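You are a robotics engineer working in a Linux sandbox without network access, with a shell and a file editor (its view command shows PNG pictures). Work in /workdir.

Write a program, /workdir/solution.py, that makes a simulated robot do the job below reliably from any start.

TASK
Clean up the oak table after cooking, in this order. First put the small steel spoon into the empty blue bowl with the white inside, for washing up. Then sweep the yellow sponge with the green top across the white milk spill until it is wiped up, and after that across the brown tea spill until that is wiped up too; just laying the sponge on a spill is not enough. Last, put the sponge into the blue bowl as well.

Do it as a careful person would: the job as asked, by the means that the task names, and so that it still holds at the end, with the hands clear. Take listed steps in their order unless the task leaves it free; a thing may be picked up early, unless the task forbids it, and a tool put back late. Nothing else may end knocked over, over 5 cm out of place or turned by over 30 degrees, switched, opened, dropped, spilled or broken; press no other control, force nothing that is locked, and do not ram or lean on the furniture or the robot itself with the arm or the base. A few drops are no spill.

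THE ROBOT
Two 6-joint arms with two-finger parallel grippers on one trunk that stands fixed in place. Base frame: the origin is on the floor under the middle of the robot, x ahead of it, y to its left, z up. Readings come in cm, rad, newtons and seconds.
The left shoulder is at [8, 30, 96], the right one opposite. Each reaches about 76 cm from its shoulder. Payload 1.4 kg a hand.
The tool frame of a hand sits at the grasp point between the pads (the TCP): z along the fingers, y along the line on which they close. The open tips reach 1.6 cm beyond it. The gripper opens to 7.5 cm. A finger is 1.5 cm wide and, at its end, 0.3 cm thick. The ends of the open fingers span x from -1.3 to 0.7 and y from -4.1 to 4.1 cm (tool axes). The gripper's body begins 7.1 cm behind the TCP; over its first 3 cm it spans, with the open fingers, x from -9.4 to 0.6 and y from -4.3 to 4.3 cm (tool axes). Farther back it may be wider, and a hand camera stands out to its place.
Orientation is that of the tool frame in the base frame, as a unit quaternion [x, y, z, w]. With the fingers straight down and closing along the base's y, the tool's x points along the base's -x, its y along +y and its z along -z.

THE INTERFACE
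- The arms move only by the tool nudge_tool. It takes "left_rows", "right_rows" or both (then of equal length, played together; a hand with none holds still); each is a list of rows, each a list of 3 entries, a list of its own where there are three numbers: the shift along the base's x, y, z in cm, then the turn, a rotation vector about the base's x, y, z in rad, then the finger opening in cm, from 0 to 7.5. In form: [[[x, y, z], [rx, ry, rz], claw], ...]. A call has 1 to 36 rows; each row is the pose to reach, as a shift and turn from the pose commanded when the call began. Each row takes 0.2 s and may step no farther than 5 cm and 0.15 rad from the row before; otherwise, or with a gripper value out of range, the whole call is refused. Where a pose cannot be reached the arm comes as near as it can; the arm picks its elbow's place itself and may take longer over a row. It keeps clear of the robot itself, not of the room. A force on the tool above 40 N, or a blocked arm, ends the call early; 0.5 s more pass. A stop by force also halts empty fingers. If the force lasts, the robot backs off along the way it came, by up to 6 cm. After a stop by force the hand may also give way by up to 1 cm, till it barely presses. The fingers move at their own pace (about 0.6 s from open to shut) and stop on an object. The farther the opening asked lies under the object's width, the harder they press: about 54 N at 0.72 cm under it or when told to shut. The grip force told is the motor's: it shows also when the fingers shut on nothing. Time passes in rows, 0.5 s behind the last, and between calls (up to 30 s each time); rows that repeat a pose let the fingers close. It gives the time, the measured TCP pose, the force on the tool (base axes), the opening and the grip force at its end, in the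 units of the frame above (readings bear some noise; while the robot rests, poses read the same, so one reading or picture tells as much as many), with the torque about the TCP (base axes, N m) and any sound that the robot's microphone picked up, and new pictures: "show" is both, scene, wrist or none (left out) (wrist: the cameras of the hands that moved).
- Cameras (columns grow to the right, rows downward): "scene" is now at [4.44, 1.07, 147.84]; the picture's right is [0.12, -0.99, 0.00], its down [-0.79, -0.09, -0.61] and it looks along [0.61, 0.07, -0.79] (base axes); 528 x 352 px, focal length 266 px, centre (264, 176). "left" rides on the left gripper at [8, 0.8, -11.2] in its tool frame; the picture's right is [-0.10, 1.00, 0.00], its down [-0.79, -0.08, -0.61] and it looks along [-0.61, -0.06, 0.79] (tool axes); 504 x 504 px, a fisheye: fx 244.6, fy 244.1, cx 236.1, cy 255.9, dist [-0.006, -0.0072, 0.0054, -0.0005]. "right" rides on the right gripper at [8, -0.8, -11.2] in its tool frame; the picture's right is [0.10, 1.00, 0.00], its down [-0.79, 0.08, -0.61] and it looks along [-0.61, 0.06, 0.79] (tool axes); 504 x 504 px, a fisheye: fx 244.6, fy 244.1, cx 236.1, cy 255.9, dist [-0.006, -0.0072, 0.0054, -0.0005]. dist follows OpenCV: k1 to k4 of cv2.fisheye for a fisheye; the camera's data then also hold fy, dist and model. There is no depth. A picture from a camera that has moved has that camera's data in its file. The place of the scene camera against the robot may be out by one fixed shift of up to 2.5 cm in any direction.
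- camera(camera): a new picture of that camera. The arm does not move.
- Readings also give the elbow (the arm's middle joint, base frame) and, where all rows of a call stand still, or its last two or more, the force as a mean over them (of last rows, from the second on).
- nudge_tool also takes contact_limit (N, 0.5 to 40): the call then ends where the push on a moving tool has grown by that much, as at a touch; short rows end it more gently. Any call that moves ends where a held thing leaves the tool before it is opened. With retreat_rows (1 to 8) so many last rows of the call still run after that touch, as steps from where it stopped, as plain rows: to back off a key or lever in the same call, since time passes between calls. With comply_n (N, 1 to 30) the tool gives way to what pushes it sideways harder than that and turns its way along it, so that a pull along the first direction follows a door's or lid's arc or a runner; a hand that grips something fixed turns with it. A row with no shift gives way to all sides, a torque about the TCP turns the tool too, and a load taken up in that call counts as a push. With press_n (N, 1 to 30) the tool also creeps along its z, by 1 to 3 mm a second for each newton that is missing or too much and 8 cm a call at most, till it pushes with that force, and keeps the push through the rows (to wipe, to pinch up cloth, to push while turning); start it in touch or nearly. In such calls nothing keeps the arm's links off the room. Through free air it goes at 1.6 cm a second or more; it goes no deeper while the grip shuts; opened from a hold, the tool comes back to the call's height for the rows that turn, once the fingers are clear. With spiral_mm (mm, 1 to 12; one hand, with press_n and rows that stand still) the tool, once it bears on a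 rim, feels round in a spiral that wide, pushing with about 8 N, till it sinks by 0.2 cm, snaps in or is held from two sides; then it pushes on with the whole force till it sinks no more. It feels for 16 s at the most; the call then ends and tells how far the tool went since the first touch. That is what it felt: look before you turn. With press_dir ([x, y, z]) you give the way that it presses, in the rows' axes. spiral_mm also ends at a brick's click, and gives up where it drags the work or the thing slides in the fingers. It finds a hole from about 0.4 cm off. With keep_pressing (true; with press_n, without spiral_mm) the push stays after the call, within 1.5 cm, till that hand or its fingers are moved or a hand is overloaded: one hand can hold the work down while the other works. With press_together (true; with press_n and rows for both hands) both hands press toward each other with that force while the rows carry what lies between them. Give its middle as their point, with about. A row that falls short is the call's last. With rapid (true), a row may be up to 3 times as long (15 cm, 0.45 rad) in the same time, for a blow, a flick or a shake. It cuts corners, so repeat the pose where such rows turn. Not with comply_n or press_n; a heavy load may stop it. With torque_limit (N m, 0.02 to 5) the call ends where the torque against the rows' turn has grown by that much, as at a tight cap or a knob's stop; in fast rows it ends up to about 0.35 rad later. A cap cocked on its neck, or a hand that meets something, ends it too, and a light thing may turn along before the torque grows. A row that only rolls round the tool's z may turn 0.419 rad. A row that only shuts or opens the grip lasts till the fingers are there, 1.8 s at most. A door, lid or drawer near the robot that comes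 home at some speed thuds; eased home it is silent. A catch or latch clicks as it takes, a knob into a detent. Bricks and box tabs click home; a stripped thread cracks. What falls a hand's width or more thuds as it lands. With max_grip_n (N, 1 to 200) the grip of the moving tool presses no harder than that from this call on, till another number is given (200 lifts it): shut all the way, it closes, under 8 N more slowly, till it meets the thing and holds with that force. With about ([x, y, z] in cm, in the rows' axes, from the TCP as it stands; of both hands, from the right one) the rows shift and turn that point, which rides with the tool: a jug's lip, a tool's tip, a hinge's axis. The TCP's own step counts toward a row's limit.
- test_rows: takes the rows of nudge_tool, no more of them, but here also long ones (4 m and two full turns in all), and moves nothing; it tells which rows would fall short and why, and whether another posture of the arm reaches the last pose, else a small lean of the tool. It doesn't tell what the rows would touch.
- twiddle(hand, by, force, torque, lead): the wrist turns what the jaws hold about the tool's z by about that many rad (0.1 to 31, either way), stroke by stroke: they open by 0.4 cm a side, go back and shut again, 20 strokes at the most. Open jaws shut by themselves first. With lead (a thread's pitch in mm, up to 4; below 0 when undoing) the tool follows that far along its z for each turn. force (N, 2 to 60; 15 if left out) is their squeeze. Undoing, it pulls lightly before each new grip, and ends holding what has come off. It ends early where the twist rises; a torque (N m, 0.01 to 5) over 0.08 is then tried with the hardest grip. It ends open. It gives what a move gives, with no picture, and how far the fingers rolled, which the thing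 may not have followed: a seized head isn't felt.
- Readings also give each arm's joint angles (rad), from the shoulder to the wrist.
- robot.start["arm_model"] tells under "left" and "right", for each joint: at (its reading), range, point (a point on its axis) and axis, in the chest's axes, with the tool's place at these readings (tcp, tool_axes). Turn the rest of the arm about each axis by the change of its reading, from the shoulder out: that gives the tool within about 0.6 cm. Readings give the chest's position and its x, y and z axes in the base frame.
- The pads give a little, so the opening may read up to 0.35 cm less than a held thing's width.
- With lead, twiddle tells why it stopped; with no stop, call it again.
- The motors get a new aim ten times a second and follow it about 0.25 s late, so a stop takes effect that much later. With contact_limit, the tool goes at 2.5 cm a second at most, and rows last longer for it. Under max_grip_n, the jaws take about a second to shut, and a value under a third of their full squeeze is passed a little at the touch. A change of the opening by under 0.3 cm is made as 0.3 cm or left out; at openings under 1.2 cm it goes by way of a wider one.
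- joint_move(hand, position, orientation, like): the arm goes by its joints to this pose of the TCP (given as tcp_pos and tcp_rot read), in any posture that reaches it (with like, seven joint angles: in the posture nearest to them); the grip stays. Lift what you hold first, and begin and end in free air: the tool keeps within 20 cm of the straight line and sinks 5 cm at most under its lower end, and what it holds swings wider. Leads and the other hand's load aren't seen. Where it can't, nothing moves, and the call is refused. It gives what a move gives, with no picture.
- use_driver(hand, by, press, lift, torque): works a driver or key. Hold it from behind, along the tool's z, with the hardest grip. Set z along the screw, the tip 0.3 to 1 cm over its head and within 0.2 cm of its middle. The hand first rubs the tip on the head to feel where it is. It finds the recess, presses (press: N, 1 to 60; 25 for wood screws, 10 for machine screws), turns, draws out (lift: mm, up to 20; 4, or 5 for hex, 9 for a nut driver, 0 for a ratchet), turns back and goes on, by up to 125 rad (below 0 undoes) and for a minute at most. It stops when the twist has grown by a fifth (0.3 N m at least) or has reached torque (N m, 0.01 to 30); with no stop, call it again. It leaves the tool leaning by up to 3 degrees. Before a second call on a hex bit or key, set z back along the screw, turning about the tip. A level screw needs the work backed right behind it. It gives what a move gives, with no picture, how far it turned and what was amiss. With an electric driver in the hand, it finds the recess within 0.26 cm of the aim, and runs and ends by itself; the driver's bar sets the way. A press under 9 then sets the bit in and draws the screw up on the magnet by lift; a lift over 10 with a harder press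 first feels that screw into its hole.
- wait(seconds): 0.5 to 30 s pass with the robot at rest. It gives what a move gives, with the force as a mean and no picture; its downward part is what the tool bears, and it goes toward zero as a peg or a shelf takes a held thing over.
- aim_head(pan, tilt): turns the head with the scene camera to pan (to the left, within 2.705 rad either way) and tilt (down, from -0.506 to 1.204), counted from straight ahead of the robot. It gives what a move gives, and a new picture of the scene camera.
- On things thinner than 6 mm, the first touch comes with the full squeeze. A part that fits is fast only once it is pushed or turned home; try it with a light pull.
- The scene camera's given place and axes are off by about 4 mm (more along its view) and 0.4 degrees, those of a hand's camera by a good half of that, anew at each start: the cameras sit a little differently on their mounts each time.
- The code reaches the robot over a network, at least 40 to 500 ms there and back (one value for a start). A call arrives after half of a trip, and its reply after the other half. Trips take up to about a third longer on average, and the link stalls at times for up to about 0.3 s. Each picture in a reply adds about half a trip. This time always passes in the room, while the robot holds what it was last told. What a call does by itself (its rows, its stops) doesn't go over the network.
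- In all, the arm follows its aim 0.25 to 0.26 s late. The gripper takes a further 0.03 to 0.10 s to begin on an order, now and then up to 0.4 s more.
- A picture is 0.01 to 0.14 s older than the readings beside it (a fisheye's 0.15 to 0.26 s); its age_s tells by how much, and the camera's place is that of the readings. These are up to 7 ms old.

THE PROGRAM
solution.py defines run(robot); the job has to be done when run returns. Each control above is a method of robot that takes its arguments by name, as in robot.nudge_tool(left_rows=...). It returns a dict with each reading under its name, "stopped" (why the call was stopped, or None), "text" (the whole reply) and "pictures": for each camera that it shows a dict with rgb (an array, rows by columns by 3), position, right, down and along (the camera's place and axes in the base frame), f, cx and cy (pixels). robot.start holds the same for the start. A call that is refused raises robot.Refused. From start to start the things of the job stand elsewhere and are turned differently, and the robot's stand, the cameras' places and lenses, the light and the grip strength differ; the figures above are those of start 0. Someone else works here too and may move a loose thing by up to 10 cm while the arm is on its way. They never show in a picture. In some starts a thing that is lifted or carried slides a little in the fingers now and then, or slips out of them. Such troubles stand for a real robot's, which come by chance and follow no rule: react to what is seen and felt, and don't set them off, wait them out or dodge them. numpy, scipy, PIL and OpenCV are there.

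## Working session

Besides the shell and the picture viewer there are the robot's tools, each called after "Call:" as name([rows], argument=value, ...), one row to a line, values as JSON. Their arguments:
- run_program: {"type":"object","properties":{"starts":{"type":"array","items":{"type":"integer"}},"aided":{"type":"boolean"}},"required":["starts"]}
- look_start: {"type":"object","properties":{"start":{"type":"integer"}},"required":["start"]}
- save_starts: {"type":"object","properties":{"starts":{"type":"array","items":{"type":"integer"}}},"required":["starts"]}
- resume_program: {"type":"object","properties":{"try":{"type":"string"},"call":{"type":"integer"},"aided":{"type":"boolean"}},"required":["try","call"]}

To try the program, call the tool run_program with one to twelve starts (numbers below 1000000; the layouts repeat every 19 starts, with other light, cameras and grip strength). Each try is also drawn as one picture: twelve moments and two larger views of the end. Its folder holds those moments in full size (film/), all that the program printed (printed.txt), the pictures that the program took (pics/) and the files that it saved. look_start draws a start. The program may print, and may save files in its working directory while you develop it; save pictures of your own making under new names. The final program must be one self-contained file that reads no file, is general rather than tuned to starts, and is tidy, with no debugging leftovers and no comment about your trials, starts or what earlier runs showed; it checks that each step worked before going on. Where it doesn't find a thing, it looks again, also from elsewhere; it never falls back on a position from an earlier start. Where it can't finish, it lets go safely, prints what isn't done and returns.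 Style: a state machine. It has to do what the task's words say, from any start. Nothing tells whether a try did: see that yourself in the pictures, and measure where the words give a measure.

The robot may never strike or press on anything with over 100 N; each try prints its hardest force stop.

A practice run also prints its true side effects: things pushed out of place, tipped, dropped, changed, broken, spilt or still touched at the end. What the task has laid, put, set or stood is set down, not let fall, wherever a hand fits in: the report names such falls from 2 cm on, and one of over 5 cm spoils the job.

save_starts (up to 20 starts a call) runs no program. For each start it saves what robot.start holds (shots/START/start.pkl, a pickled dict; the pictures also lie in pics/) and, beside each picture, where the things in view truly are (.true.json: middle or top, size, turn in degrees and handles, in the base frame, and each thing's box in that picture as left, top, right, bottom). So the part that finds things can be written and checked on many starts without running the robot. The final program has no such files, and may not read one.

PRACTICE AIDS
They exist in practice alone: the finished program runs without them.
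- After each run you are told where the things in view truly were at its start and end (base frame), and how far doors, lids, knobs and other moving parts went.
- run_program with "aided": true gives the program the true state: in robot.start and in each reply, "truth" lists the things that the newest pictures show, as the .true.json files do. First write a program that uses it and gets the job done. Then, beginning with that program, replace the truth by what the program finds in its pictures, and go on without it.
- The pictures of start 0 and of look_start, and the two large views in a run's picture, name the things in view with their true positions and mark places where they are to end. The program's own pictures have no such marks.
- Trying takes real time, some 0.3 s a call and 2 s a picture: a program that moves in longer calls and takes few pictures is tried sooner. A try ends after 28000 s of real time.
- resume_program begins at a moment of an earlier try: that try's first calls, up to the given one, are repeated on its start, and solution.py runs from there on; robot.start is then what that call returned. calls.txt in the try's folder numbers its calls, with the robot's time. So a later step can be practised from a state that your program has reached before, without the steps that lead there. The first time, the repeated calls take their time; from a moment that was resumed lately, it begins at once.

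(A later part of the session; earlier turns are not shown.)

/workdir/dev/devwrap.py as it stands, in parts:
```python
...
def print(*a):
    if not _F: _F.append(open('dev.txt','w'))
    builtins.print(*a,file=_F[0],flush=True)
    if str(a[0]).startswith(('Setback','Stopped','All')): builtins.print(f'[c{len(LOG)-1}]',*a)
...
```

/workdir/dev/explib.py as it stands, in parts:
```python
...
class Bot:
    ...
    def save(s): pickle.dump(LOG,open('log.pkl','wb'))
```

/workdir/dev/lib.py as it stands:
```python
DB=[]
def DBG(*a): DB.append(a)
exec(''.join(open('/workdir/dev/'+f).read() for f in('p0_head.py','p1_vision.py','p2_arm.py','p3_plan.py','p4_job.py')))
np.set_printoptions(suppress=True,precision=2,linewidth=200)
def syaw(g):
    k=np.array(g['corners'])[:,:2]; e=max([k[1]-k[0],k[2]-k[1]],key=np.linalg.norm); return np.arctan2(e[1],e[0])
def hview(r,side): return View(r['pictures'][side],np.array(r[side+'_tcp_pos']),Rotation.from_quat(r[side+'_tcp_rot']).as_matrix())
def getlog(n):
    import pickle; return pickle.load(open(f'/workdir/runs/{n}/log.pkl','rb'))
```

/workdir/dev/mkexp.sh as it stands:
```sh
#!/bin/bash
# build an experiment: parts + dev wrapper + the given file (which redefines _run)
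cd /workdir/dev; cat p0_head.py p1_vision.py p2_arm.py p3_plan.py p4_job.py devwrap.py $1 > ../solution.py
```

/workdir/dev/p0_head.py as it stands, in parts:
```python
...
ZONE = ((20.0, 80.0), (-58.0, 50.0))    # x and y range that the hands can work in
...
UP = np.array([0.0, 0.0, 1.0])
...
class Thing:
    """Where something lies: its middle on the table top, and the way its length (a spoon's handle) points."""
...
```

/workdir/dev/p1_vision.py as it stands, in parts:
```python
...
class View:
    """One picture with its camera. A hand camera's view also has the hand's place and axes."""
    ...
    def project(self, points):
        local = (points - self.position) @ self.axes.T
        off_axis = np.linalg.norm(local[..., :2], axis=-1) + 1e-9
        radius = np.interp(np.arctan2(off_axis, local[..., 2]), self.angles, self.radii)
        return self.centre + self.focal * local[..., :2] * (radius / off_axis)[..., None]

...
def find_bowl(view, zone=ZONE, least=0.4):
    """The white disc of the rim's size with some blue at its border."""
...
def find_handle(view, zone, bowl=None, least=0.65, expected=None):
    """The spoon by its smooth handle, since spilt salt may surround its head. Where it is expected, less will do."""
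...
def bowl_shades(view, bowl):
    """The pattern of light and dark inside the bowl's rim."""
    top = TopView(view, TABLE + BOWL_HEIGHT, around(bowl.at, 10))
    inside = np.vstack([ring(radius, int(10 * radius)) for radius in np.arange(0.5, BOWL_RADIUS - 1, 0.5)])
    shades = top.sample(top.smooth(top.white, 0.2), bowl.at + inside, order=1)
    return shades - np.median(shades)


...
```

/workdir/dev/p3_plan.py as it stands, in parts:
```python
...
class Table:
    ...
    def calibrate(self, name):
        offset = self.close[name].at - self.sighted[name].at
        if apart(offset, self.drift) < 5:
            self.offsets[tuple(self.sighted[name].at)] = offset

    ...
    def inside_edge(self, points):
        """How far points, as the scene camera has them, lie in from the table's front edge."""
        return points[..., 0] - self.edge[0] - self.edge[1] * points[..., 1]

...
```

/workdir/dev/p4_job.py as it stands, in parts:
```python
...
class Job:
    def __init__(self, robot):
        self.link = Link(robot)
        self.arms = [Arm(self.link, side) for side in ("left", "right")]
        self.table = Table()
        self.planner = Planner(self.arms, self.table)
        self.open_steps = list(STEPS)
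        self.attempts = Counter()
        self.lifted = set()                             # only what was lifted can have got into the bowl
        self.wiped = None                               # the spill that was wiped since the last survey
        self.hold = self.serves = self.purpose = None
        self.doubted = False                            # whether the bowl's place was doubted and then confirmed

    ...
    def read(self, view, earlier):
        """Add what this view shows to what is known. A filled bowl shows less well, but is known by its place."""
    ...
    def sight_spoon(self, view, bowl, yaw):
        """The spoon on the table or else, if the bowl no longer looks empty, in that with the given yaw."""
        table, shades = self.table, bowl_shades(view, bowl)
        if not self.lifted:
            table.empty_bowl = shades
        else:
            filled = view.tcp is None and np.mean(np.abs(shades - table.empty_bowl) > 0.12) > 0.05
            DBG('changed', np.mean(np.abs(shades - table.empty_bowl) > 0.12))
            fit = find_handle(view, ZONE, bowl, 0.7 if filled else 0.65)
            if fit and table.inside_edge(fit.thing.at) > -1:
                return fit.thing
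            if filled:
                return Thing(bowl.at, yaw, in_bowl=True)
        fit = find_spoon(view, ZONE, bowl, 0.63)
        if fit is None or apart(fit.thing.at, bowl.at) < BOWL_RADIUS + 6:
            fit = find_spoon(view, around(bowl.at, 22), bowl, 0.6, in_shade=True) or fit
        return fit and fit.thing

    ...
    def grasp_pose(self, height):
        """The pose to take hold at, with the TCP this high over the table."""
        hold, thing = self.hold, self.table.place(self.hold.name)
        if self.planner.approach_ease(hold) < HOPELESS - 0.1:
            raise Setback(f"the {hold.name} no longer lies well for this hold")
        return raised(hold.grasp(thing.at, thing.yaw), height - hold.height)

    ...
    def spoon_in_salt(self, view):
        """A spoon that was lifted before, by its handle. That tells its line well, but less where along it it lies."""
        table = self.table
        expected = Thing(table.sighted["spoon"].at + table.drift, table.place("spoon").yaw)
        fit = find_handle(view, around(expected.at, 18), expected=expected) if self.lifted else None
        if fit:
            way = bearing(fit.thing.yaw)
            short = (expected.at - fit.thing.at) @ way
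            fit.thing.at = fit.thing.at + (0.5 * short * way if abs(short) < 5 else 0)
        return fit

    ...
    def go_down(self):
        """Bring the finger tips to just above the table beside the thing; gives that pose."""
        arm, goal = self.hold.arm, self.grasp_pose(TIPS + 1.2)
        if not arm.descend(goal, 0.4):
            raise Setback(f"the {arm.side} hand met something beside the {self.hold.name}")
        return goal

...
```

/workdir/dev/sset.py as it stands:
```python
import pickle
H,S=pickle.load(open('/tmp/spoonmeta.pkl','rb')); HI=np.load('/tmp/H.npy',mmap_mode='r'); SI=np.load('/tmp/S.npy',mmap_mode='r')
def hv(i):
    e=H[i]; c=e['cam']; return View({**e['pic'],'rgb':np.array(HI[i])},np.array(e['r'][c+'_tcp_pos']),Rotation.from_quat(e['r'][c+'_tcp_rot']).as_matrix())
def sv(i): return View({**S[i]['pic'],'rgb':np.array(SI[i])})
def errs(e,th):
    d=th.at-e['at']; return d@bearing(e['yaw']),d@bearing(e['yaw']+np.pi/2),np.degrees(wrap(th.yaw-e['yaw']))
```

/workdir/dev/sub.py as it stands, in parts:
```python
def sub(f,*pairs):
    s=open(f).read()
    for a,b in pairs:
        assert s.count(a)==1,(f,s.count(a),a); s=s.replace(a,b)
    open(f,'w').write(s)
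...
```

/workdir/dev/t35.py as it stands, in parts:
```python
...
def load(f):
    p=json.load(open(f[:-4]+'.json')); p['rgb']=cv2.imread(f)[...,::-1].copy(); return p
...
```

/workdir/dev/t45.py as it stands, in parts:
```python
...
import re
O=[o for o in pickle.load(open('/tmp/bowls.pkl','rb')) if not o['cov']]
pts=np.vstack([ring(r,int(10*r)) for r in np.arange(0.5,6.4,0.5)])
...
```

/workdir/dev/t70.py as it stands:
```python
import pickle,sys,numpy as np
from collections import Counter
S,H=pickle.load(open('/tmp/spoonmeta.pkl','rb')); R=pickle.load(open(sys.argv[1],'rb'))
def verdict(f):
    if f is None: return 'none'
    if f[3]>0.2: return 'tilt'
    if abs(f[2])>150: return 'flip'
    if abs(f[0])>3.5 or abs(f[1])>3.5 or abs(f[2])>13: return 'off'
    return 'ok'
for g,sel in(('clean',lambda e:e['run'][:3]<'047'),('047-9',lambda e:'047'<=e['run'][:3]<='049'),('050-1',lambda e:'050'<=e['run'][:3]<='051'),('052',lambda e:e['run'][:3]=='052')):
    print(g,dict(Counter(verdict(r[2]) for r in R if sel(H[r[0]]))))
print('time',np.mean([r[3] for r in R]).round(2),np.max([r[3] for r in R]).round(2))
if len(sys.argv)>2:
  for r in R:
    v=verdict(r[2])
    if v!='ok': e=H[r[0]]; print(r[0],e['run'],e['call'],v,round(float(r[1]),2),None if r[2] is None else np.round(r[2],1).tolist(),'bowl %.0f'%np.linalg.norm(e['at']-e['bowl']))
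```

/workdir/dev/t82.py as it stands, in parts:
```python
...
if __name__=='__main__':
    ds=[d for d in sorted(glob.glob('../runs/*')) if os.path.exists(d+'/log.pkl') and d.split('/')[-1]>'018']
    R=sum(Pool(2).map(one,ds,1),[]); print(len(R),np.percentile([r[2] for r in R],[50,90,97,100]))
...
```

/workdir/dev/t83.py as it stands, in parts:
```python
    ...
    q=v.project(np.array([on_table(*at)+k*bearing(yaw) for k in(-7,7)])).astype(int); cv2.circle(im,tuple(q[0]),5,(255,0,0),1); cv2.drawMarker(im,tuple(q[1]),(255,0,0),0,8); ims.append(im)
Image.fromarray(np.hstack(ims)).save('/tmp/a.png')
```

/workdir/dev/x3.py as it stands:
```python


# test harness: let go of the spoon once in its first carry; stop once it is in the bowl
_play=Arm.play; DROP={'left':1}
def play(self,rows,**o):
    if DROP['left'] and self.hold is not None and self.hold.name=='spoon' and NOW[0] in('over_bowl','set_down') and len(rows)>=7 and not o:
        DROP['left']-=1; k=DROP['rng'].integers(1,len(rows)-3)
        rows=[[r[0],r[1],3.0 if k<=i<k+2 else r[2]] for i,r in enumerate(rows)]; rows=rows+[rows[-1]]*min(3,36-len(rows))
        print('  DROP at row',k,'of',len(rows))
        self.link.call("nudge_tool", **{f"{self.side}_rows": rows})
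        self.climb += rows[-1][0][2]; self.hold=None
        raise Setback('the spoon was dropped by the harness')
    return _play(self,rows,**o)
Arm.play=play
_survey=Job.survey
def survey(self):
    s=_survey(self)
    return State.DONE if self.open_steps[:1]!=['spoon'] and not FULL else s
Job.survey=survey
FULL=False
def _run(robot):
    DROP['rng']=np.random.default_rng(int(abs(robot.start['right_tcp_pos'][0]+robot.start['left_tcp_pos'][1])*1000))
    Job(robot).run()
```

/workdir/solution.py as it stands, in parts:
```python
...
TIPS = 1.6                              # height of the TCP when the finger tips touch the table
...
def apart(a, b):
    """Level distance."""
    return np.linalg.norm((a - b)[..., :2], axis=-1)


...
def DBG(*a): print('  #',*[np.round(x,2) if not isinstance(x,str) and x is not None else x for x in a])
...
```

Call:
resume_program(try="052_start224", call=64, aided=true)

```text
start 224: the program ran to its end; ended at 370 s after 122 calls; force stops 0; side effects: sponge was laid on the spill, not wiped over it; picture: runs/053_start224/film.png
truly, at the start (base frame, cm): steel spice spoon middle [34.2, -5.9, 85.6], turned -81.0 degrees; cereal bowl middle [59.9, -25.7, 88.4], turned 93.0 degrees; sponge middle [45.7, 21.2, 86.6]; salt cup middle [65.6, 40.2, 86.8], turned -90.0 degrees; red chilli powder cup middle [69.0, 33.3, 86.8], turned -90.0 degrees; round steel masala box middle [71.1, 39.3, 86.7], turned -90.0 degrees; wooden tikki presser middle [68.0, -48.5, 90.8], turned -90.0 degrees; long dried red chilli middle [73.9, -26.5, 85.5], turned -90.0 degrees; turmeric cup middle [69.8, 46.1, 86.8], turned -90.0 degrees; coriander powder cup middle [75.7, 34.6, 86.8], turned -90.0 degrees; dry mango powder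 cup middle [75.6, 42.0, 86.8], turned -90.0 degrees
truly, at the end (base frame, cm): steel spice spoon middle [57.2, -25.6, 89.5], turned -178.0 degrees; cereal bowl middle [59.9, -25.7, 88.4], turned 93.0 degrees; sponge middle [45.7, 21.2, 86.6]; salt cup middle [65.6, 40.2, 86.8], turned -90.0 degrees; wooden tikki presser middle [68.0, -48.5, 90.8], turned -90.0 degrees
[c7] Setback: the spoon has moved.
[c36] Setback: the right hand missed the spoon.
[c88] Setback: the spoon was dropped by the harness.
[c121] All is done.
```

```bash
cd /workdir/runs/053_start224; grep -v '^    c' dev.txt | cut -c1-170 | head -80; sed -n 1,8p dev.txt | cut -c1-220; sed -n 64,72p calls.txt
```

```text
STATE survey call 0 None
  # bowl score 1.0 6.8
  # spoon score 0.65
  # milk score 1.0 0.27
  # tea score 0.65 0.13
  seen bowl [ 58.18 -25.09] -5   err [-1.72  0.61] z88.4
  seen sponge [45.19 21.82] 93   err [-0.51  0.62] z86.6
  seen spoon [41.1  -9.23] 284   err [ 0.   -0.03] z85.6
  spills {'milk': array([56.74, 13.35]), 'tea': array([60.98, -2.92])} left {'milk': [], 'tea': []} drift [0. 0.]
  hold spoon right turn 3.1 lean 40 along 2.3 skew 0.0 Hold True
STATE pick call 3 spoon
  # spoon score 0.64
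  # look spoon [42.12 -8.6 ] 293.37 tilt 3.71 rise -0.11 sag 0.0 misfit 0.67
  look c5 spoon moved 1.2 err [1.02 0.6 ] z85.6
  # spoon score 0.65
  # look spoon [ 43.13 -11.11] 292.46 tilt 9.37 rise -0.73 sag 0.0 misfit 1.06
  look c7 spoon moved 2.7 err [ 2.03 -1.91] z85.6
Setback: the spoon has moved.
STATE recover call 7 spoon
STATE survey call 9 spoon
  # bowl score 1.0 6.8
  # spoon score 0.65
  seen bowl [ 58.16 -25.08] -9   err [-1.74  0.62] z88.4
  seen sponge [45.2  21.83] 93   err [-0.5   0.63] z86.6
  seen spoon [41.1  -9.23] 284   err [ 0.   -0.03] z85.6
  spills {'milk': array([56.74, 13.35]), 'tea': array([60.98, -2.92])} left {'milk': [], 'tea': []} drift [ 2.02 -1.88]
  hold spoon right turn 3.1 lean 40 along 2.3 skew 0.0 Hold True
STATE pick call 14 spoon
  # spoon score 0.63
  # look spoon [ 43.42 -12.58] 293.77 tilt 7.79 rise -0.31 sag 0.0 misfit 1.01
  look c17 spoon moved 1.5 err [ 2.32 -3.38] z85.6
  # spoon score 0.62
  # look spoon [ 43.39 -12.3 ] 290.17 tilt 8.57 rise -0.41 sag 0.0 misfit 1.24
  look c21 spoon moved 0.3 err [ 2.29 -3.1 ] z85.6
STATE grip call 26 spoon
Setback: the right hand missed the spoon.
STATE recover call 36 spoon
STATE survey call 38 spoon
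  # bowl score 1.0 6.8
  # spoon score 0.65
  seen bowl [ 58.22 -25.1 ] -4   err [-1.68  0.6 ] z88.4
  seen sponge [45.16 21.8 ] 93   err [-0.54  0.6 ] z86.6
  seen spoon [ 40.99 -11.23] 108   err [ 0.29 -2.43] z85.6
  spills {'milk': array([56.74, 13.35]), 'tea': array([60.98, -2.92])} left {'milk': [], 'tea': []} drift [ 2.28 -3.07]
  hold spoon right turn 0.0 lean 25 along 2.3 skew 0.0 Hold False
STATE pick call 44 spoon
  # spoon score 0.64
  # look spoon [41.79 -8.01] 293.67 tilt 5.53 rise -0.04 sag 0.0 misfit 0.75
  look c47 spoon moved 6.5 err [1.09 0.79] z85.6
  # spoon score 0.66
  # look spoon [41.69 -7.7 ] 294.2 tilt 6.22 rise -0.02 sag 0.0 misfit 1.01
  look c49 spoon moved 0.3 err [0.99 1.1 ] z85.6
  # spoon score 0.69
  # look spoon [41.05 -7.18] 293.33 tilt 5.17 rise -0.13 sag 0.0 misfit 0.99
  look c52 spoon moved 0.8 err [0.35 1.62] z85.6
STATE grip call 53 spoon
STATE set_down call 58 spoon
STATE survey call 63 spoon
  # bowl score 1.0 6.8
  # changed 0.0
  # handle score 0.83
  seen bowl [ 58.23 -25.1 ] 3   err [-1.67  0.6 ] z88.4
  seen sponge [45.16 21.79] 92   err [-0.54  0.59] z86.6
  seen spoon [43.92 -9.41] 279   err [-0.38  0.49] z85.6
  spills {'milk': array([56.74, 13.35]), 'tea': array([60.98, -2.92])} left {'milk': [], 'tea': []} drift [ 2.28 -3.07]
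  hold spoon right turn 3.1 lean 40 along 2.3 skew 0.0 Hold True
STATE pick call 66 spoon
  # handle score 1.12
  # look spoon [ 45.71 -10.94] 277.0 tilt 0.0 rise 0.0 sag 0.0 misfit 0.0
  look c72 spoon moved 1.6 err [ 1.41 -1.04] z85.6
  # handle score 1.08
  # look spoon [ 45.34 -10.14] 279.0 tilt 0.0 rise 0.0 sag 0.0 misfit 0.0
  look c79 spoon moved 0.9 err [ 1.04 -0.24] z85.6
STATE grip call 80 spoon
STATE over_bowl call 87 spoon
  DROP at row 1 of 24
Setback: the spoon was dropped by the harness.
STATE recover call 88 spoon
STATE survey call 88 spoon
  # bowl score 1.0 6.8
STATE survey call 0 None
    c1 t127.6 r n18 d[ -0.1 -14.9  -0.2] -> [43.88 -8.74 99.9 ] h-250 l28 F[-6.3, -1.7, -5.7] j1.07 op7.5 g0.1  ['right hand out of reach, approached as far as the arm can']
  # bowl score 1.0 6.8
  # spoon score 0.65
  # milk score 1.0 0.27
  # tea score 0.65 0.13
  seen bowl [ 58.18 -25.09] -5   err [-1.72  0.61] z88.4
  seen sponge [45.19 21.82] 93   err [-0.51  0.62] z86.6
64 126.2 s nudge_tool
65 127.6 s nudge_tool
66 129.1 s joint_move
67 130.3 s aim_head
68 141.1 s nudge_tool
69 141.2 s camera
70 144.4 s nudge_tool
71 144.4 s camera
72 147.6 s nudge_tool
```

```bash
cd /workdir/runs; cat 04[4-6]_*/dev.txt 03[3-7]_*/dev.txt 2>/dev/null | grep -o 'drift \[.*\]' | tr -d '[]' | awk '{printf "%.1f\n", sqrt($2*$2+$3*$3)}' | sort -n | uniq -c | awk '{printf "%s:%s ",$2,$1}'; cd ../dev;  export OMP_NUM_THREADS=1 OPENBLAS_NUM_THREADS=1; cat > t85.py <<'EOF'
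from lib import *
exec(open('sset.py').read())
import sys,time
from multiprocessing import Pool
cv2.setNumThreads(1)
def one(i):
    e=S[i]; v=sv(i); DB.clear(); t=time.time()
    f=find_handle(v,ZONE,Thing(e['seen_bowl']))
    if f: f.thing.at=f.thing.at-e['seen_bowl']+e['bowl']
    return (i,DB[-1][1],None if f is None else (*errs(e,f.thing),0,0,0),time.time()-t)
if __name__=='__main__':
    R=Pool(2).map(one,[i for i,e in enumerate(S) if e['run']>='047' or i%2==0 or '207' in e['run']],8)
    pickle.dump(R,open('/tmp/r.pkl','wb'))
EOF
time python3 t85.py; python3 t70.py /tmp/r.pkl 1 | cut -c1-100
```

```text
0.0:55 0.8:9 0.9:3 1.0:8 1.1:15 1.2:12 1.3:14 1.4:12 1.5:6 1.6:15 1.7:16 1.8:10 1.9:13 2.0:11 2.1:8 2.2:9 2.3:8 2.4:4 2.5:1 2.6:8 2.7:3 2.8:5 2.9:7 3.0:1 3.1:2 clean {'ok': 137, 'none': 7}
047-9 {'none': 5, 'ok': 63}
050-1 {'ok': 91}
052 {'ok': 74, 'none': 4}
time 1.54 2.22
201 040_start207 25 none 0.57 None bowl 7
202 040_start207 26 none 0.58 None bowl 7
203 040_start207 27 none 0.57 None bowl 7
204 040_start207 28 none 0.63 None bowl 7
205 040_start207 29 none 0.55 None bowl 7
209 041_start207 44 none 0.65 None bowl 6
213 042_start207 30 none 0.6 None bowl 6
243 047_start112 1 none 0.56 None bowl 21
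244 047_start112 2 none 0.56 None bowl 21
245 047_start112 3 none 0.57 None bowl 21
246 047_start112 4 none 0.57 None bowl 21
247 047_start112 5 none 0.57 None bowl 21
421 052_start214 108 none 0.6 None bowl 16
422 052_start214 109 none 0.54 None bowl 16
471 052_start226 52 none 0.58 None bowl 34
472 052_start226 53 none 0.59 None bowl 34
real	5m7.759s
user	9m52.496s
sys	0m7.139s
```

```bash
cd /workdir/dev; python3 - <<'EOF'
exec(open('sub.py').read())
sub('p3_plan.py',('if apart(offset, self.drift) < 5:','if apart(offset, 0) < 4:'))
sub('p4_job.py',('''        self.wiped = None                               #''','''        self.touched = False                            # whether the spoon's salt may have been spilt
        self.wiped = None                               #'''),
('''        if not self.lifted:
            table.empty_bowl = shades
        else:
            filled = view.tcp is None and np.mean(np.abs(shades - table.empty_bowl) > 0.12) > 0.05
            DBG('changed', np.mean(np.abs(shades - table.empty_bowl) > 0.12))
            fit = find_handle(view, ZONE, bowl, 0.7 if filled else 0.65)
            if fit and table.inside_edge(fit.thing.at) > -1:
                return fit.thing
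            if filled:
                return Thing(bowl.at, yaw, in_bowl=True)
''','''        if not self.lifted:
            table.empty_bowl = shades
        filled = view.tcp is None and np.mean(np.abs(shades - table.empty_bowl) > 0.12) > 0.05
        DBG('changed', np.mean(np.abs(shades - table.empty_bowl) > 0.12))
        fit = self.touched and find_handle(view, ZONE, bowl, 0.7 if filled else 0.65)
        if fit and table.inside_edge(fit.thing.at) > -1:
            return fit.thing
        if filled:
            return Thing(bowl.at, yaw, in_bowl=True)
'''),
('''A spoon that was lifted before''','''A spoon that was touched before'''),
('''expected=expected) if self.lifted else None''','''expected=expected) if self.touched else None'''),
('''        arm, goal = self.hold.arm, self.grasp_pose(TIPS + 1.2)
''','''        arm, goal = self.hold.arm, self.grasp_pose(TIPS + 1.2)
        self.touched = True
'''))
EOF
./mkexp.sh x3.py; python3 -m pyflakes ../solution.py | head
```

```text
python3.13: No module named pyflakes
```

Call:
run_program(starts=[209,210,211,213,214,215,216,218,219,220,221,222], aided=true)

```text
start 209: the program ran to its end; ended at 103 s after 47 calls; force stops 0; side effects: sponge was laid on the spill, not wiped over it; picture: runs/054_start209/film.png
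truly, at the start (base frame, cm): steel spice spoon middle [43.5, 3.7, 85.6], turned 16.0 degrees; cereal bowl middle [50.5, -25.2, 88.4], turned -78.0 degrees; sponge middle [48.3, 24.6, 86.6]; salt cup middle [70.6, 45.2, 86.8], turned -90.0 degrees; red chilli powder cup middle [74.0, 38.3, 86.8], turned -90.0 degrees; round steel masala box middle [76.1, 44.3, 86.7], turned -90.0 degrees; turmeric cup middle [74.8, 51.1, 86.8], turned -90.0 degrees; coriander powder cup middle [80.7, 39.6, 86.8], turned -90.0 degrees; dry mango powder cup middle [80.6, 47.0, 86.8], turned -90.0 degrees; wooden tikki presser middle [73.0, -43.5, 90.8], turned -90.0 degrees
truly, at the end (base frame, cm): steel spice spoon middle [53.2, -24.7, 89.5], turned 14.0 degrees; cereal bowl middle [50.5, -25.2, 88.4], turned -78.0 degrees; sponge middle [48.3, 24.6, 86.6]
[c19] Setback: the spoon was dropped by the harness.
[c47] All is done.

start 210: the program ran to its end; ended at 192 s after 90 calls; force stops 0; side effects: sponge was laid on the spill, not wiped over it; picture: runs/054_start210/film.png
truly, at the start (base frame, cm): steel spice spoon middle [42.8, -6.2, 85.6], turned -39.0 degrees; cereal bowl middle [51.2, -28.6, 88.4], turned -109.0 degrees; sponge middle [33.8, 10.6, 86.6]; salt cup middle [60.6, 40.2, 86.8], turned -90.0 degrees; red chilli powder cup middle [64.0, 33.3, 86.8], turned -90.0 degrees; round steel masala box middle [66.1, 39.3, 86.7], turned -90.0 degrees; turmeric cup middle [64.8, 46.1, 86.8], turned -90.0 degrees; coriander powder cup middle [70.7, 34.6, 86.8], turned -90.0 degrees; dry mango powder cup middle [70.6, 42.0, 86.8], turned -90.0 degrees; wooden tikki presser middle [63.0, -48.5, 90.8], turned -90.0 degrees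; long dried red chilli middle [68.9, -26.5, 85.5], turned -90.0 degrees; hob's higher key middle [75.0, 57.5, 90.8], slid to -0.0 (shut 0.0, open 0.2)
truly, at the end (base frame, cm): steel spice spoon middle [53.9, -28.4, 89.5], turned 6.0 degrees; cereal bowl middle [51.2, -28.6, 88.4], turned -109.0 degrees; sponge middle [33.8, 10.6, 86.6]; salt cup middle [60.6, 40.2, 86.8], turned -90.0 degrees; wooden tikki presser middle [63.0, -48.5, 90.8], turned -90.0 degrees; turmeric cup middle [64.8, 46.1, 86.8], turned -90.0 degrees; red chilli powder cup middle [64.0, 33.3, 86.8], turned -90.0 degrees; round steel masala box middle [66.1, 39.3, 86.7], turned -90.0 degrees
truly, parts that move: hob's higher key slides from 0 (shut) to 2 (open) mm: -0 at the start, -0 to -0 on the way, -0 at the end
[c9] Setback: the spoon has moved.
[c27] Setback: the spoon was dropped by the harness.
[c90] All is done.

start 211: the program ran to its end; ended at 135 s after 62 calls; force stops 0; side effects: sponge was laid on the spill, not wiped over it; picture: runs/054_start211/film.png
truly, at the start (base frame, cm): steel spice spoon middle [42.7, -1.5, 85.6], turned -88.0 degrees; cereal bowl middle [54.5, -30.2, 88.4], turned 159.0 degrees; sponge middle [44.7, 24.4, 86.6]; wooden tikki presser middle [73.0, -43.5, 90.8], turned -90.0 degrees; long dried red chilli middle [78.9, -21.5, 85.5], turned -90.0 degrees; salt cup middle [70.6, 45.2, 86.8], turned -90.0 degrees; red chilli powder cup middle [74.0, 38.3, 86.8], turned -90.0 degrees
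truly, at the end (base frame, cm): steel spice spoon middle [57.4, -20.5, 85.6], turned -158.0 degrees; cereal bowl middle [54.5, -30.2, 88.4], turned 159.0 degrees; sponge middle [44.7, 24.4, 86.6]
[c17] Setback: the spoon was dropped by the harness.
[c58] Setback: the right hand missed the spoon.
[c62] Stopped, since neither hand can get at the spoon. Not done: put the spoon into the bowl; wipe up the milk; wipe up the tea; put the sponge into the bowl.

start 213: the program ran to its end; ended at 152 s after 67 calls; force stops 0; side effects: sponge was laid on the spill, not wiped over it; picture: runs/054_start213/film.png
truly, at the start (base frame, cm): steel spice spoon middle [38.1, -3.8, 85.6], turned -100.0 degrees; cereal bowl middle [51.9, -22.2, 88.4], turned -80.0 degrees; sponge middle [43.1, 15.6, 86.6]; salt cup middle [65.6, 45.2, 86.8], turned -90.0 degrees; red chilli powder cup middle [69.0, 38.3, 86.8], turned -90.0 degrees; round steel masala box middle [71.1, 44.3, 86.7], turned -90.0 degrees; turmeric cup middle [69.8, 51.1, 86.8], turned -90.0 degrees; coriander powder cup middle [75.7, 39.6, 86.8], turned -90.0 degrees; wooden tikki presser middle [68.0, -43.5, 90.8], turned -90.0 degrees; dry mango powder cup middle [75.6, 47.0, 86.8], turned -90.0 degrees; long dried red chilli middle [73.9, -21.5, 85.5], turned -90.0 degrees
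truly, at the end (base frame, cm): steel spice spoon middle [48.7, -22.9, 89.5], turned -173.0 degrees; cereal bowl middle [51.9, -22.2, 88.4], turned -80.0 degrees; sponge middle [43.1, 15.6, 86.6]; salt cup middle [65.6, 45.2, 86.8], turned -90.0 degrees; wooden tikki presser middle [68.0, -43.5, 90.8], turned -90.0 degrees
[c18] Setback: the spoon was dropped by the harness.
[c67] All is done.

start 214: the program ran to its end; ended at 93 s after 47 calls; force stops 0; side effects: sponge was laid on the spill, not wiped over it; picture: runs/054_start214/film.png
truly, at the start (base frame, cm): steel spice spoon middle [44.3, -17.2, 85.6], turned 145.0 degrees; cereal bowl middle [58.0, -35.8, 88.4], turned -55.0 degrees; sponge middle [40.1, 5.9, 86.6]; salt cup middle [65.6, 35.2, 86.8], turned -90.0 degrees; red chilli powder cup middle [69.0, 28.3, 86.8], turned -90.0 degrees; round steel masala box middle [71.1, 34.3, 86.7], turned -90.0 degrees; turmeric cup middle [69.8, 41.1, 86.8], turned -90.0 degrees; long dried red chilli middle [73.9, -31.5, 85.5], turned -90.0 degrees; coriander powder cup middle [75.7, 29.6, 86.8], turned -90.0 degrees; dry mango powder cup middle [75.6, 37.0, 86.8], turned -90.0 degrees; wooden tikki presser middle [68.0, -53.5, 90.8], turned -90.0 degrees
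truly, at the end (base frame, cm): steel spice spoon middle [55.1, -35.8, 89.6], turned 175.0 degrees; cereal bowl middle [58.0, -35.8, 88.4], turned -55.0 degrees; sponge middle [40.1, 5.9, 86.6]; salt cup middle [65.6, 35.2, 86.8], turned -90.0 degrees; wooden tikki presser middle [68.0, -53.5, 90.8], turned -90.0 degrees
[c18] Setback: the spoon was dropped by the harness.
[c47] All is done.

start 215: the program ran to its end; ended at 112 s after 50 calls; force stops 0; side effects: sponge was laid on the spill, not wiped over it; picture: runs/054_start215/film.png
truly, at the start (base frame, cm): steel spice spoon middle [39.1, -7.1, 85.6], turned -85.0 degrees; cereal bowl middle [55.9, -34.7, 88.4], turned -158.0 degrees; sponge middle [50.7, 5.2, 86.6]; salt cup middle [70.6, 40.2, 86.8], turned -90.0 degrees; red chilli powder cup middle [74.0, 33.3, 86.8], turned -90.0 degrees; wooden tikki presser middle [73.0, -48.5, 90.8], turned -90.0 degrees; round steel masala box middle [76.1, 39.3, 86.7], turned -90.0 degrees; long dried red chilli middle [78.9, -26.5, 85.5], turned -90.0 degrees; turmeric cup middle [74.8, 46.1, 86.8], turned -90.0 degrees; coriander powder cup middle [80.7, 34.6, 86.8], turned -90.0 degrees; dry mango powder cup middle [80.6, 42.0, 86.8], turned -90.0 degrees
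truly, at the end (base frame, cm): steel spice spoon middle [53.2, -34.2, 89.5], turned 168.0 degrees; cereal bowl middle [55.9, -34.7, 88.4], turned -158.0 degrees; sponge middle [50.7, 5.2, 86.6]
[c21] Setback: the spoon was dropped by the harness.
[c50] All is done.

start 216: the program ran to its end; ended at 53 s after 18 calls; force stops 0; side effects: sponge was laid on the spill, not wiped over it; picture: runs/054_start216/film.png
truly, at the start (base frame, cm): steel spice spoon middle [33.6, -15.2, 85.6], turned -82.0 degrees; cereal bowl middle [49.5, -13.8, 88.4], turned 71.0 degrees; sponge middle [40.4, 10.6, 86.6]; red chilli powder cup middle [64.0, 38.3, 86.8], turned -90.0 degrees; salt cup middle [60.6, 45.2, 86.8], turned -90.0 degrees; wooden tikki presser middle [63.0, -43.5, 90.8], turned -90.0 degrees; long dried red chilli middle [68.9, -21.5, 85.5], turned -90.0 degrees; round steel masala box middle [66.1, 44.3, 86.7], turned -90.0 degrees; coriander powder cup middle [70.7, 39.6, 86.8], turned -90.0 degrees; turmeric cup middle [64.8, 51.1, 86.8], turned -90.0 degrees; dry mango powder cup middle [70.6, 47.0, 86.8], turned -90.0 degrees; curled dried red chilli middle [79.3, -21.4, 85.7], turned -90.0 degrees; round wooden board middle [68.0, -61.0, 86.0], turned -70.0 degrees; boiled round knobbed arbi middle [77.5, 9.2, 88.4]; leaf-shaped steel bowl middle [78.0, 9.8, 87.6], turned -90.0 degrees; boiled oval cream arbi middle [80.3, 13.4, 87.1]
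truly, at the end (base frame, cm): steel spice spoon middle [39.6, -12.3, 85.7], turned -113.0 degrees; cereal bowl middle [49.5, -13.8, 88.4], turned 71.0 degrees; sponge middle [40.4, 10.6, 86.6]; salt cup middle [60.6, 45.2, 86.8], turned -90.0 degrees; wooden tikki presser middle [63.0, -43.5, 90.8], turned -90.0 degrees; red chilli powder cup middle [64.0, 38.3, 86.8], turned -90.0 degrees; turmeric cup middle [64.8, 51.1, 86.8], turned -90.0 degrees; round steel masala box middle [66.1, 44.3, 86.7], turned -90.0 degrees
[c16] Setback: the spoon was dropped by the harness.
[c18] All is done.

start 218: the program ran to its end; ended at 49 s after 19 calls; force stops 0; side effects: sponge was laid on the spill, not wiped over it; picture: runs/054_start218/film.png
truly, at the start (base frame, cm): steel spice spoon middle [34.1, -3.1, 85.6], turned -117.0 degrees; cereal bowl middle [52.0, -23.8, 88.4], turned 175.0 degrees; sponge middle [31.8, 11.8, 86.6]; red chilli powder cup middle [64.0, 38.3, 86.8], turned -90.0 degrees; salt cup middle [60.6, 45.2, 86.8], turned -90.0 degrees; round steel masala box middle [66.1, 44.3, 86.7], turned -90.0 degrees; coriander powder cup middle [70.7, 39.6, 86.8], turned -90.0 degrees; turmeric cup middle [64.8, 51.1, 86.8], turned -90.0 degrees; wooden tikki presser middle [63.0, -43.5, 90.8], turned -90.0 degrees; dry mango powder cup middle [70.6, 47.0, 86.8], turned -90.0 degrees; long dried red chilli middle [68.9, -21.5, 85.5], turned -90.0 degrees; boiled round knobbed arbi middle [77.5, 9.2, 88.4]; leaf-shaped steel bowl middle [78.0, 9.8, 87.6], turned -90.0 degrees; boiled oval cream arbi middle [80.3, 13.4, 87.1]; boiled long tapered arbi middle [79.6, 11.0, 86.5]
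truly, at the end (base frame, cm): steel spice spoon middle [46.2, -17.3, 85.6], turned -153.0 degrees; cereal bowl middle [52.0, -23.8, 88.4], turned 175.0 degrees; sponge middle [31.8, 11.8, 86.6]; salt cup middle [60.6, 45.2, 86.8], turned -90.0 degrees; wooden tikki presser middle [63.0, -43.5, 90.8], turned -90.0 degrees; red chilli powder cup middle [64.0, 38.3, 86.8], turned -90.0 degrees; turmeric cup middle [64.8, 51.1, 86.8], turned -90.0 degrees; round steel masala box middle [66.1, 44.3, 86.7], turned -90.0 degrees
[c17] Setback: the spoon was dropped by the harness.
[c19] All is done.

start 219: the program ran to its end; ended at 123 s after 57 calls; force stops 0; side effects: sponge was laid on the spill, not wiped over it; picture: runs/054_start219/film.png
truly, at the start (base frame, cm): steel spice spoon middle [34.8, -5.5, 85.6], turned 153.0 degrees; cereal bowl middle [47.7, -29.1, 88.4], turned -7.0 degrees; sponge middle [37.8, 17.4, 86.6]; red chilli powder cup middle [64.0, 38.3, 86.8], turned -90.0 degrees; salt cup middle [60.6, 45.2, 86.8], turned -90.0 degrees; round steel masala box middle [66.1, 44.3, 86.7], turned -90.0 degrees; coriander powder cup middle [70.7, 39.6, 86.8], turned -90.0 degrees; turmeric cup middle [64.8, 51.1, 86.8], turned -90.0 degrees; wooden tikki presser middle [63.0, -43.5, 90.8], turned -90.0 degrees; dry mango powder cup middle [70.6, 47.0, 86.8], turned -90.0 degrees; long dried red chilli middle [68.9, -21.5, 85.5], turned -90.0 degrees; boiled round knobbed arbi middle [77.5, 9.2, 88.4]; leaf-shaped steel bowl middle [78.0, 9.8, 87.6], turned -90.0 degrees; boiled oval cream arbi middle [80.3, 13.4, 87.1]; boiled long tapered arbi middle [79.6, 11.0, 86.5]
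truly, at the end (base frame, cm): steel spice spoon middle [44.6, -29.2, 89.6], turned -180.0 degrees; cereal bowl middle [47.7, -29.1, 88.4], turned -7.0 degrees; sponge middle [37.8, 17.4, 86.6]; salt cup middle [60.6, 45.2, 86.8], turned -90.0 degrees; wooden tikki presser middle [63.0, -43.5, 90.8], turned -90.0 degrees; red chilli powder cup middle [64.0, 38.3, 86.8], turned -90.0 degrees; turmeric cup middle [64.8, 51.1, 86.8], turned -90.0 degrees; round steel masala box middle [66.1, 44.3, 86.7], turned -90.0 degrees
[c17] Setback: the spoon was dropped by the harness.
[c25] Setback: the spoon has moved.
[c57] All is done.

start 220: the program ran to its end; ended at 101 s after 50 calls; force stops 0; side effects: sponge was laid on the spill, not wiped over it; picture: runs/054_start220/film.png
truly, at the start (base frame, cm): steel spice spoon middle [42.1, 4.5, 85.5], turned 180.0 degrees; cereal bowl middle [51.4, -23.5, 88.4], turned -18.0 degrees; sponge middle [51.4, 16.9, 86.6]; red chilli powder cup middle [74.0, 48.3, 86.8], turned -90.0 degrees; salt cup middle [70.6, 55.2, 86.8], turned -90.0 degrees; wooden tikki presser middle [73.0, -33.5, 90.8], turned -90.0 degrees; round steel masala box middle [76.1, 54.3, 86.7], turned -90.0 degrees
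truly, at the end (base frame, cm): steel spice spoon middle [48.5, -24.1, 89.6], turned -168.0 degrees; cereal bowl middle [51.4, -23.5, 88.4], turned -18.0 degrees; sponge middle [51.4, 16.9, 86.6]
[c20] Setback: the spoon was dropped by the harness.
[c50] All is done.

start 221: the program ran to its end; ended at 87 s after 47 calls; force stops 0; side effects: sponge was laid on the spill, not wiped over it; picture: runs/054_start221/film.png
truly, at the start (base frame, cm): steel spice spoon middle [40.0, -13.1, 85.6], turned 153.0 degrees; cereal bowl middle [48.2, -33.6, 88.4], turned -63.0 degrees; sponge middle [39.6, 3.4, 86.6]; salt cup middle [60.6, 35.2, 86.8], turned -90.0 degrees; red chilli powder cup middle [64.0, 28.3, 86.8], turned -90.0 degrees; round steel masala box middle [66.1, 34.3, 86.7], turned -90.0 degrees; turmeric cup middle [64.8, 41.1, 86.8], turned -90.0 degrees; coriander powder cup middle [70.7, 29.6, 86.8], turned -90.0 degrees; dry mango powder cup middle [70.6, 37.0, 86.8], turned -90.0 degrees; long dried red chilli middle [68.9, -31.5, 85.5], turned -90.0 degrees; wooden tikki presser middle [63.0, -53.5, 90.8], turned -90.0 degrees; hob's higher key middle [75.0, 52.5, 90.8], slid to -0.0 (shut 0.0, open 0.2); hob's lower key middle [75.0, 57.5, 90.8], slid to -0.0 (shut 0.0, open 0.2)
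truly, at the end (base frame, cm): steel spice spoon middle [45.1, -33.8, 89.6], turned -178.0 degrees; cereal bowl middle [48.2, -33.6, 88.4], turned -63.0 degrees; sponge middle [39.6, 3.4, 86.6]; salt cup middle [60.6, 35.2, 86.8], turned -90.0 degrees; wooden tikki presser middle [63.0, -53.5, 90.8], turned -90.0 degrees; turmeric cup middle [64.8, 41.1, 86.8], turned -90.0 degrees; red chilli powder cup middle [64.0, 28.3, 86.8], turned -90.0 degrees; round steel masala box middle [66.1, 34.3, 86.7], turned -90.0 degrees
truly, parts that move: hob's higher key slides from 0 (shut) to 2 (open) mm: -0 at the start, -0 to -0 on the way, -0 at the end; hob's lower key slides from 0 (shut) to 2 (open) mm: -0 at the start, -0 to -0 on the way, -0 at the end
[c18] Setback: the spoon was dropped by the harness.
[c47] All is done.

start 222: the program ran to its end; ended at 104 s after 51 calls; force stops 0; side effects: sponge was laid on the spill, not wiped over it; picture: runs/054_start222/film.png
truly, at the start (base frame, cm): steel spice spoon middle [34.5, -15.1, 85.6], turned -100.0 degrees; cereal bowl middle [52.2, -23.3, 88.4], turned 54.0 degrees; sponge middle [41.6, 13.4, 86.6]; salt cup middle [65.6, 45.2, 86.8], turned -90.0 degrees; red chilli powder cup middle [69.0, 38.3, 86.8], turned -90.0 degrees; round steel masala box middle [71.1, 44.3, 86.7], turned -90.0 degrees; turmeric cup middle [69.8, 51.1, 86.8], turned -90.0 degrees; coriander powder cup middle [75.7, 39.6, 86.8], turned -90.0 degrees; wooden tikki presser middle [68.0, -43.5, 90.8], turned -90.0 degrees; dry mango powder cup middle [75.6, 47.0, 86.8], turned -90.0 degrees; long dried red chilli middle [73.9, -21.5, 85.5], turned -90.0 degrees
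truly, at the end (base frame, cm): steel spice spoon middle [49.6, -24.1, 89.5], turned -167.0 degrees; cereal bowl middle [52.2, -23.3, 88.4], turned 54.0 degrees; sponge middle [41.6, 13.4, 86.6]; salt cup middle [65.6, 45.2, 86.8], turned -90.0 degrees; wooden tikki presser middle [68.0, -43.5, 90.8], turned -90.0 degrees; red chilli powder cup middle [69.0, 38.3, 86.8], turned -90.0 degrees
[c19] Setback: the spoon was dropped by the harness.
[c51] All is done.
```

```bash
cd /workdir/runs; for s in 216 218 211; do echo == $s; sed -n '/DROP/,$p' 054_start$s/dev.txt | grep -v '^    c.*[0-9]  $' | cut -c1-170 | head -60; done; cd ../dev; cat > t86.py <<'EOF'
from lib import *
from PIL import Image
import sys
ims=[]
for a in sys.argv[1:]:
    n,c=a.split(':'); L=getlog(n); c=int(c)%len(L); i=[i for i in range(c+1) if (L[i][1].get('pictures') or {})][-1]; r=L[i][1]; cam=list(r['pictures'])[0]; im=r['pictures'][cam]['rgb']
    if cam=='scene':
        t=[x for x in r.get('truth') or [] if x['name']=='cereal bowl']; p=View(r['pictures'][cam]).project(np.array(t[0]['centre'])).astype(int) if t else (320,150)
        im=np.array(Image.fromarray(im).crop((p[0]-90,p[1]-60,p[0]+50,p[1]+80)).resize((420,420),Image.BICUBIC))
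    else: im=np.ascontiguousarray(im[:420,30:450])
    cv2.putText(im,f'{n}:{i}',(5,20),0,0.6,(255,255,0),1); ims.append(im)
while len(ims)%4 and len(ims)>4: ims.append(0*ims[0])
Image.fromarray(np.vstack([np.hstack(ims[k:k+4]) for k in range(0,len(ims),4)])).save('/tmp/a.png')
EOF
python3 t86.py 054_start216:-1 054_start218:-1 054_start211:22 054_start211:-1
```

```text
== 216
  DROP at row 9 of 19
Setback: the spoon was dropped by the harness.
STATE recover call 16 spoon
STATE survey call 16 spoon
  # bowl score 1.0 6.8
  # changed 0.07
  # handle score 0.57
  seen bowl [ 49.46 -14.81] -6   err [-0.04 -1.01] z88.4
  seen sponge [40.31  9.51] 16   err [-0.09 -1.09] z86.6
  seen spoon [ 49.46 -14.81] 277  in err [ 9.86 -2.51] z85.7
  spills {'milk': array([52.28, 16.93]), 'tea': array([56.4 ,  0.78])} left {'milk': [], 'tea': []} drift [-0.58  1.24]
  hold sponge left turn 0.0 lean 25 along 0.0 skew 0.0 Hold True
All is done.
== 218
  DROP at row 9 of 16
    c17 t44.0 r n16 d[ 14.2 -18.9   9.7] -> [ 47.75 -22.82 100.19] h10 l26 F[-4.0, -0.1, -1.6] j1.38 op0.0 g38.4  ['heard']
Setback: the spoon was dropped by the harness.
STATE recover call 17 spoon
STATE survey call 17 spoon
  # bowl score 1.0 6.8
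  # changed 0.08
  # handle score 0.67
  seen bowl [ 52.9  -21.75] 12   err [0.9  2.05] z88.4
  seen sponge [32.91 13.77] 167   err [1.11 1.97] z86.6
  seen spoon [ 52.9  -21.75] 243  in err [ 6.7  -4.45] z85.6
  spills {'milk': array([53.35, 19.84]), 'tea': array([57.59,  3.68])} left {'milk': [], 'tea': []} drift [-0.65 -0.79]
  hold sponge left turn 3.1 lean 25 along 0.0 skew 0.0 Hold True
All is done.
== 211
  DROP at row 11 of 21
Setback: the spoon was dropped by the harness.
STATE recover call 17 spoon
STATE survey call 17 spoon
  # bowl score 1.0 6.8
  # changed 0.0
  # handle score 0.86
  seen bowl [ 52.9  -30.58] 5   err [-1.6  -0.38] z88.4
  seen sponge [42.94 23.73] -1   err [-1.76 -0.67] z86.6
  seen spoon [ 49.11 -19.16] 205   err [-1.19 -0.96] z85.6
  spills {'milk': array([60.3 , 17.34]), 'tea': array([64.74,  1.64])} left {'milk': [], 'tea': []} drift [1.37 1.48]
  hold spoon right turn 3.1 lean 45 along 4.6 skew -0.3 Hold False
STATE pick call 19 spoon
  # handle score 0.94
  # look spoon [ 50.82 -18.4 ] 212.0 tilt 0.0 rise 0.0 sag 0.0 misfit 0.0
  look c21 spoon moved 0.8 err [ 0.52 -0.2 ] z85.6
  # handle score 0.99
  # look spoon [ 50.67 -18.37] 212.0 tilt 0.0 rise 0.0 sag 0.0 misfit 0.0
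  look c25 spoon moved 0.2 err [ 0.37 -0.17] z85.6
STATE grip call 26 spoon
STATE set_down call 35 spoon
STATE survey call 41 spoon
  # bowl score 1.0 6.8
  # changed 0.0
  # handle score 0.71
  seen bowl [ 52.89 -30.58] 5   err [-1.61 -0.38] z88.4
  seen sponge [42.96 23.75] -1   err [-1.74 -0.65] z86.6
  seen spoon [ 58.02 -20.44] 214   err [-0.88 -0.04] z85.6
  spills {'milk': array([60.3 , 17.34]), 'tea': array([64.74,  1.64])} left {'milk': [], 'tea': []} drift [1.46 1.14]
  hold spoon right turn 3.1 lean 45 along -4.6 skew -0.55 Hold False
STATE pick call 43 spoon
  # handle score 0.79
  # look spoon [ 59.93 -19.79] 209.0 tilt 0.0 rise 0.0 sag 0.0 misfit 0.0
  look c46 spoon moved 0.7 err [1.03 0.61] z85.6
  # handle score 0.75
  # look spoon [ 60.34 -19.64] 208.0 tilt 0.0 rise 0.0 sag 0.0 misfit 0.0
  look c49 spoon moved 0.4 err [1.44 0.76] z85.6
STATE grip call 50 spoon
Setback: the right hand missed the spoon.
STATE recover call 58 spoon
STATE survey call 60 spoon
  # bowl score 1.0 6.8
  # changed 0.0
  # handle score 0.72
STATE recover call 62 spoon
Stopped, since neither hand can get at the spoon. Not done: put the spoon into the bowl; wipe up the milk; wipe up the tea; put the sponge into the bowl.
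```

View /tmp/a.png

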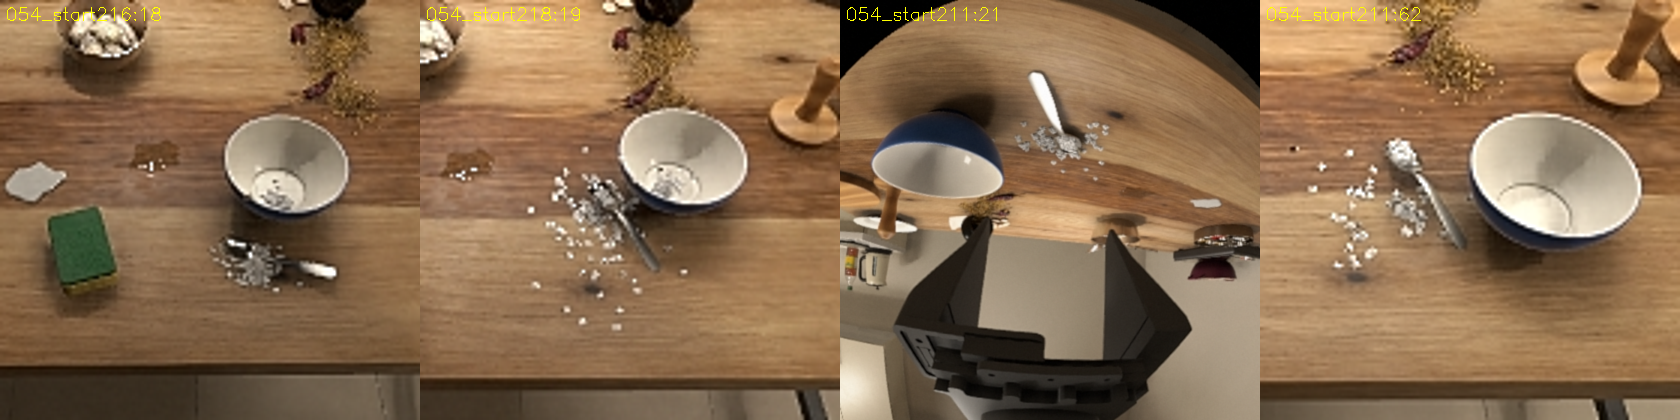

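```bash
cd /workdir/dev; cat > t87.py <<'EOF'
# bowl pictures: empty reference and first survey after the spoon's release
from lib import *
import glob,os,pickle,re
from multiprocessing import Pool
cv2.setNumThreads(1)
def one(d):
    n=d.split('/')[-1]
    try: L=getlog(n)
    except Exception: return []
    tags=[t for t,_ in L]; sc=[i for i in range(1,len(L)) if tags[i]=='survey' and 'scene' in (L[i][1].get('pictures') or {})]
    if 'grip' not in tags or not sc or sc[0]>tags.index('grip'): return []
    txt=open(d+'/dev.txt').read()
    if 'hold spoon' not in txt.split('STATE pick')[0]: return []
    g=tags.index('grip'); ref=[i for i in sc if i<g][-1]
    if n in('054_start216','054_start218'): k=sc[-1]; lab=0
    elif 'stow' in tags and [i for i in sc if i>tags.index('stow')]: k=[i for i in sc if i>tags.index('stow')][0]; lab=1
    else: return []
    out=[]
    for i in(ref,k):
        p=L[i][1]['pictures']['scene']; b=find_bowl(View(p),ZONE,0.4)
        if not b: return []
        out.append((p,b.thing))
    return [(n,lab,*out)]
if __name__=='__main__':
    ds=[d for d in sorted(glob.glob('../runs/*')) if os.path.exists(d+'/log.pkl') and d.split('/')[-1]>'018']
    R=sum(Pool(2).map(one,ds,1),[]); pickle.dump(R,open('/tmp/bowls.pkl','wb')); print(len(R))
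EOF
export OMP_NUM_THREADS=1; time python3 t87.py; cat > t88.py <<'EOF'
from lib import *
import pickle
from PIL import Image
R=pickle.load(open('/tmp/bowls.pkl','rb')); out=[]
for n,lab,(p0,b0),(p1,b1) in R:
    v0,v1=View(p0),View(p1); ch=np.mean(np.abs(bowl_shades(v1,b1)-bowl_shades(v0,b0))>0.12)
    q=v1.project(b1.at+5*UP).astype(int); im=np.array(Image.fromarray(p1['rgb']).crop((q[0]-35,q[1]-35,q[0]+35,q[1]+35)).resize((175,175),Image.BICUBIC))
    cv2.putText(im,f'{n[:3]}_{n[9:]} {ch:.2f}',(2,12),0,0.45,(255,255,0) if lab else (255,0,0),1); out.append((ch,im))
out.sort(key=lambda o:o[0]); print(np.round([o[0] for o in out],2)); ims=[o[1] for o in out[:20]+out[20::max(1,(len(out)-20)//10)][:10]]
Image.fromarray(np.vstack([np.hstack(ims[k:k+10]) for k in range(0,30,10)])).save('/tmp/a.png')
EOF
python3 t88.py
```

```text
95
[0.   0.07 0.08 0.14 0.14 0.14 0.14 0.15 0.15 0.16 0.16 0.16 0.16 0.16 0.17 0.17 0.18 0.18 0.18 0.18 0.18 0.19 0.19 0.19 0.19 0.2  0.2  0.2  0.21 0.21 0.21 0.21 0.21 0.22 0.22 0.22 0.22 0.22 0.23
 0.23 0.23 0.24 0.24 0.24 0.24 0.24 0.24 0.25 0.25 0.25 0.25 0.25 0.25 0.25 0.26 0.26 0.27 0.27 0.28 0.28 0.3  0.31 0.31 0.32 0.32 0.35 0.35 0.36 0.36 0.38 0.39 0.39 0.4  0.4  0.41 0.42 0.42 0.42
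 0.42 0.42 0.43 0.44 0.45 0.45 0.45 0.45 0.46 0.49 0.54 0.54 0.56 0.57 0.58 0.61 0.65]
real	0m50.125s
user	1m24.062s
sys	0m6.575s
```

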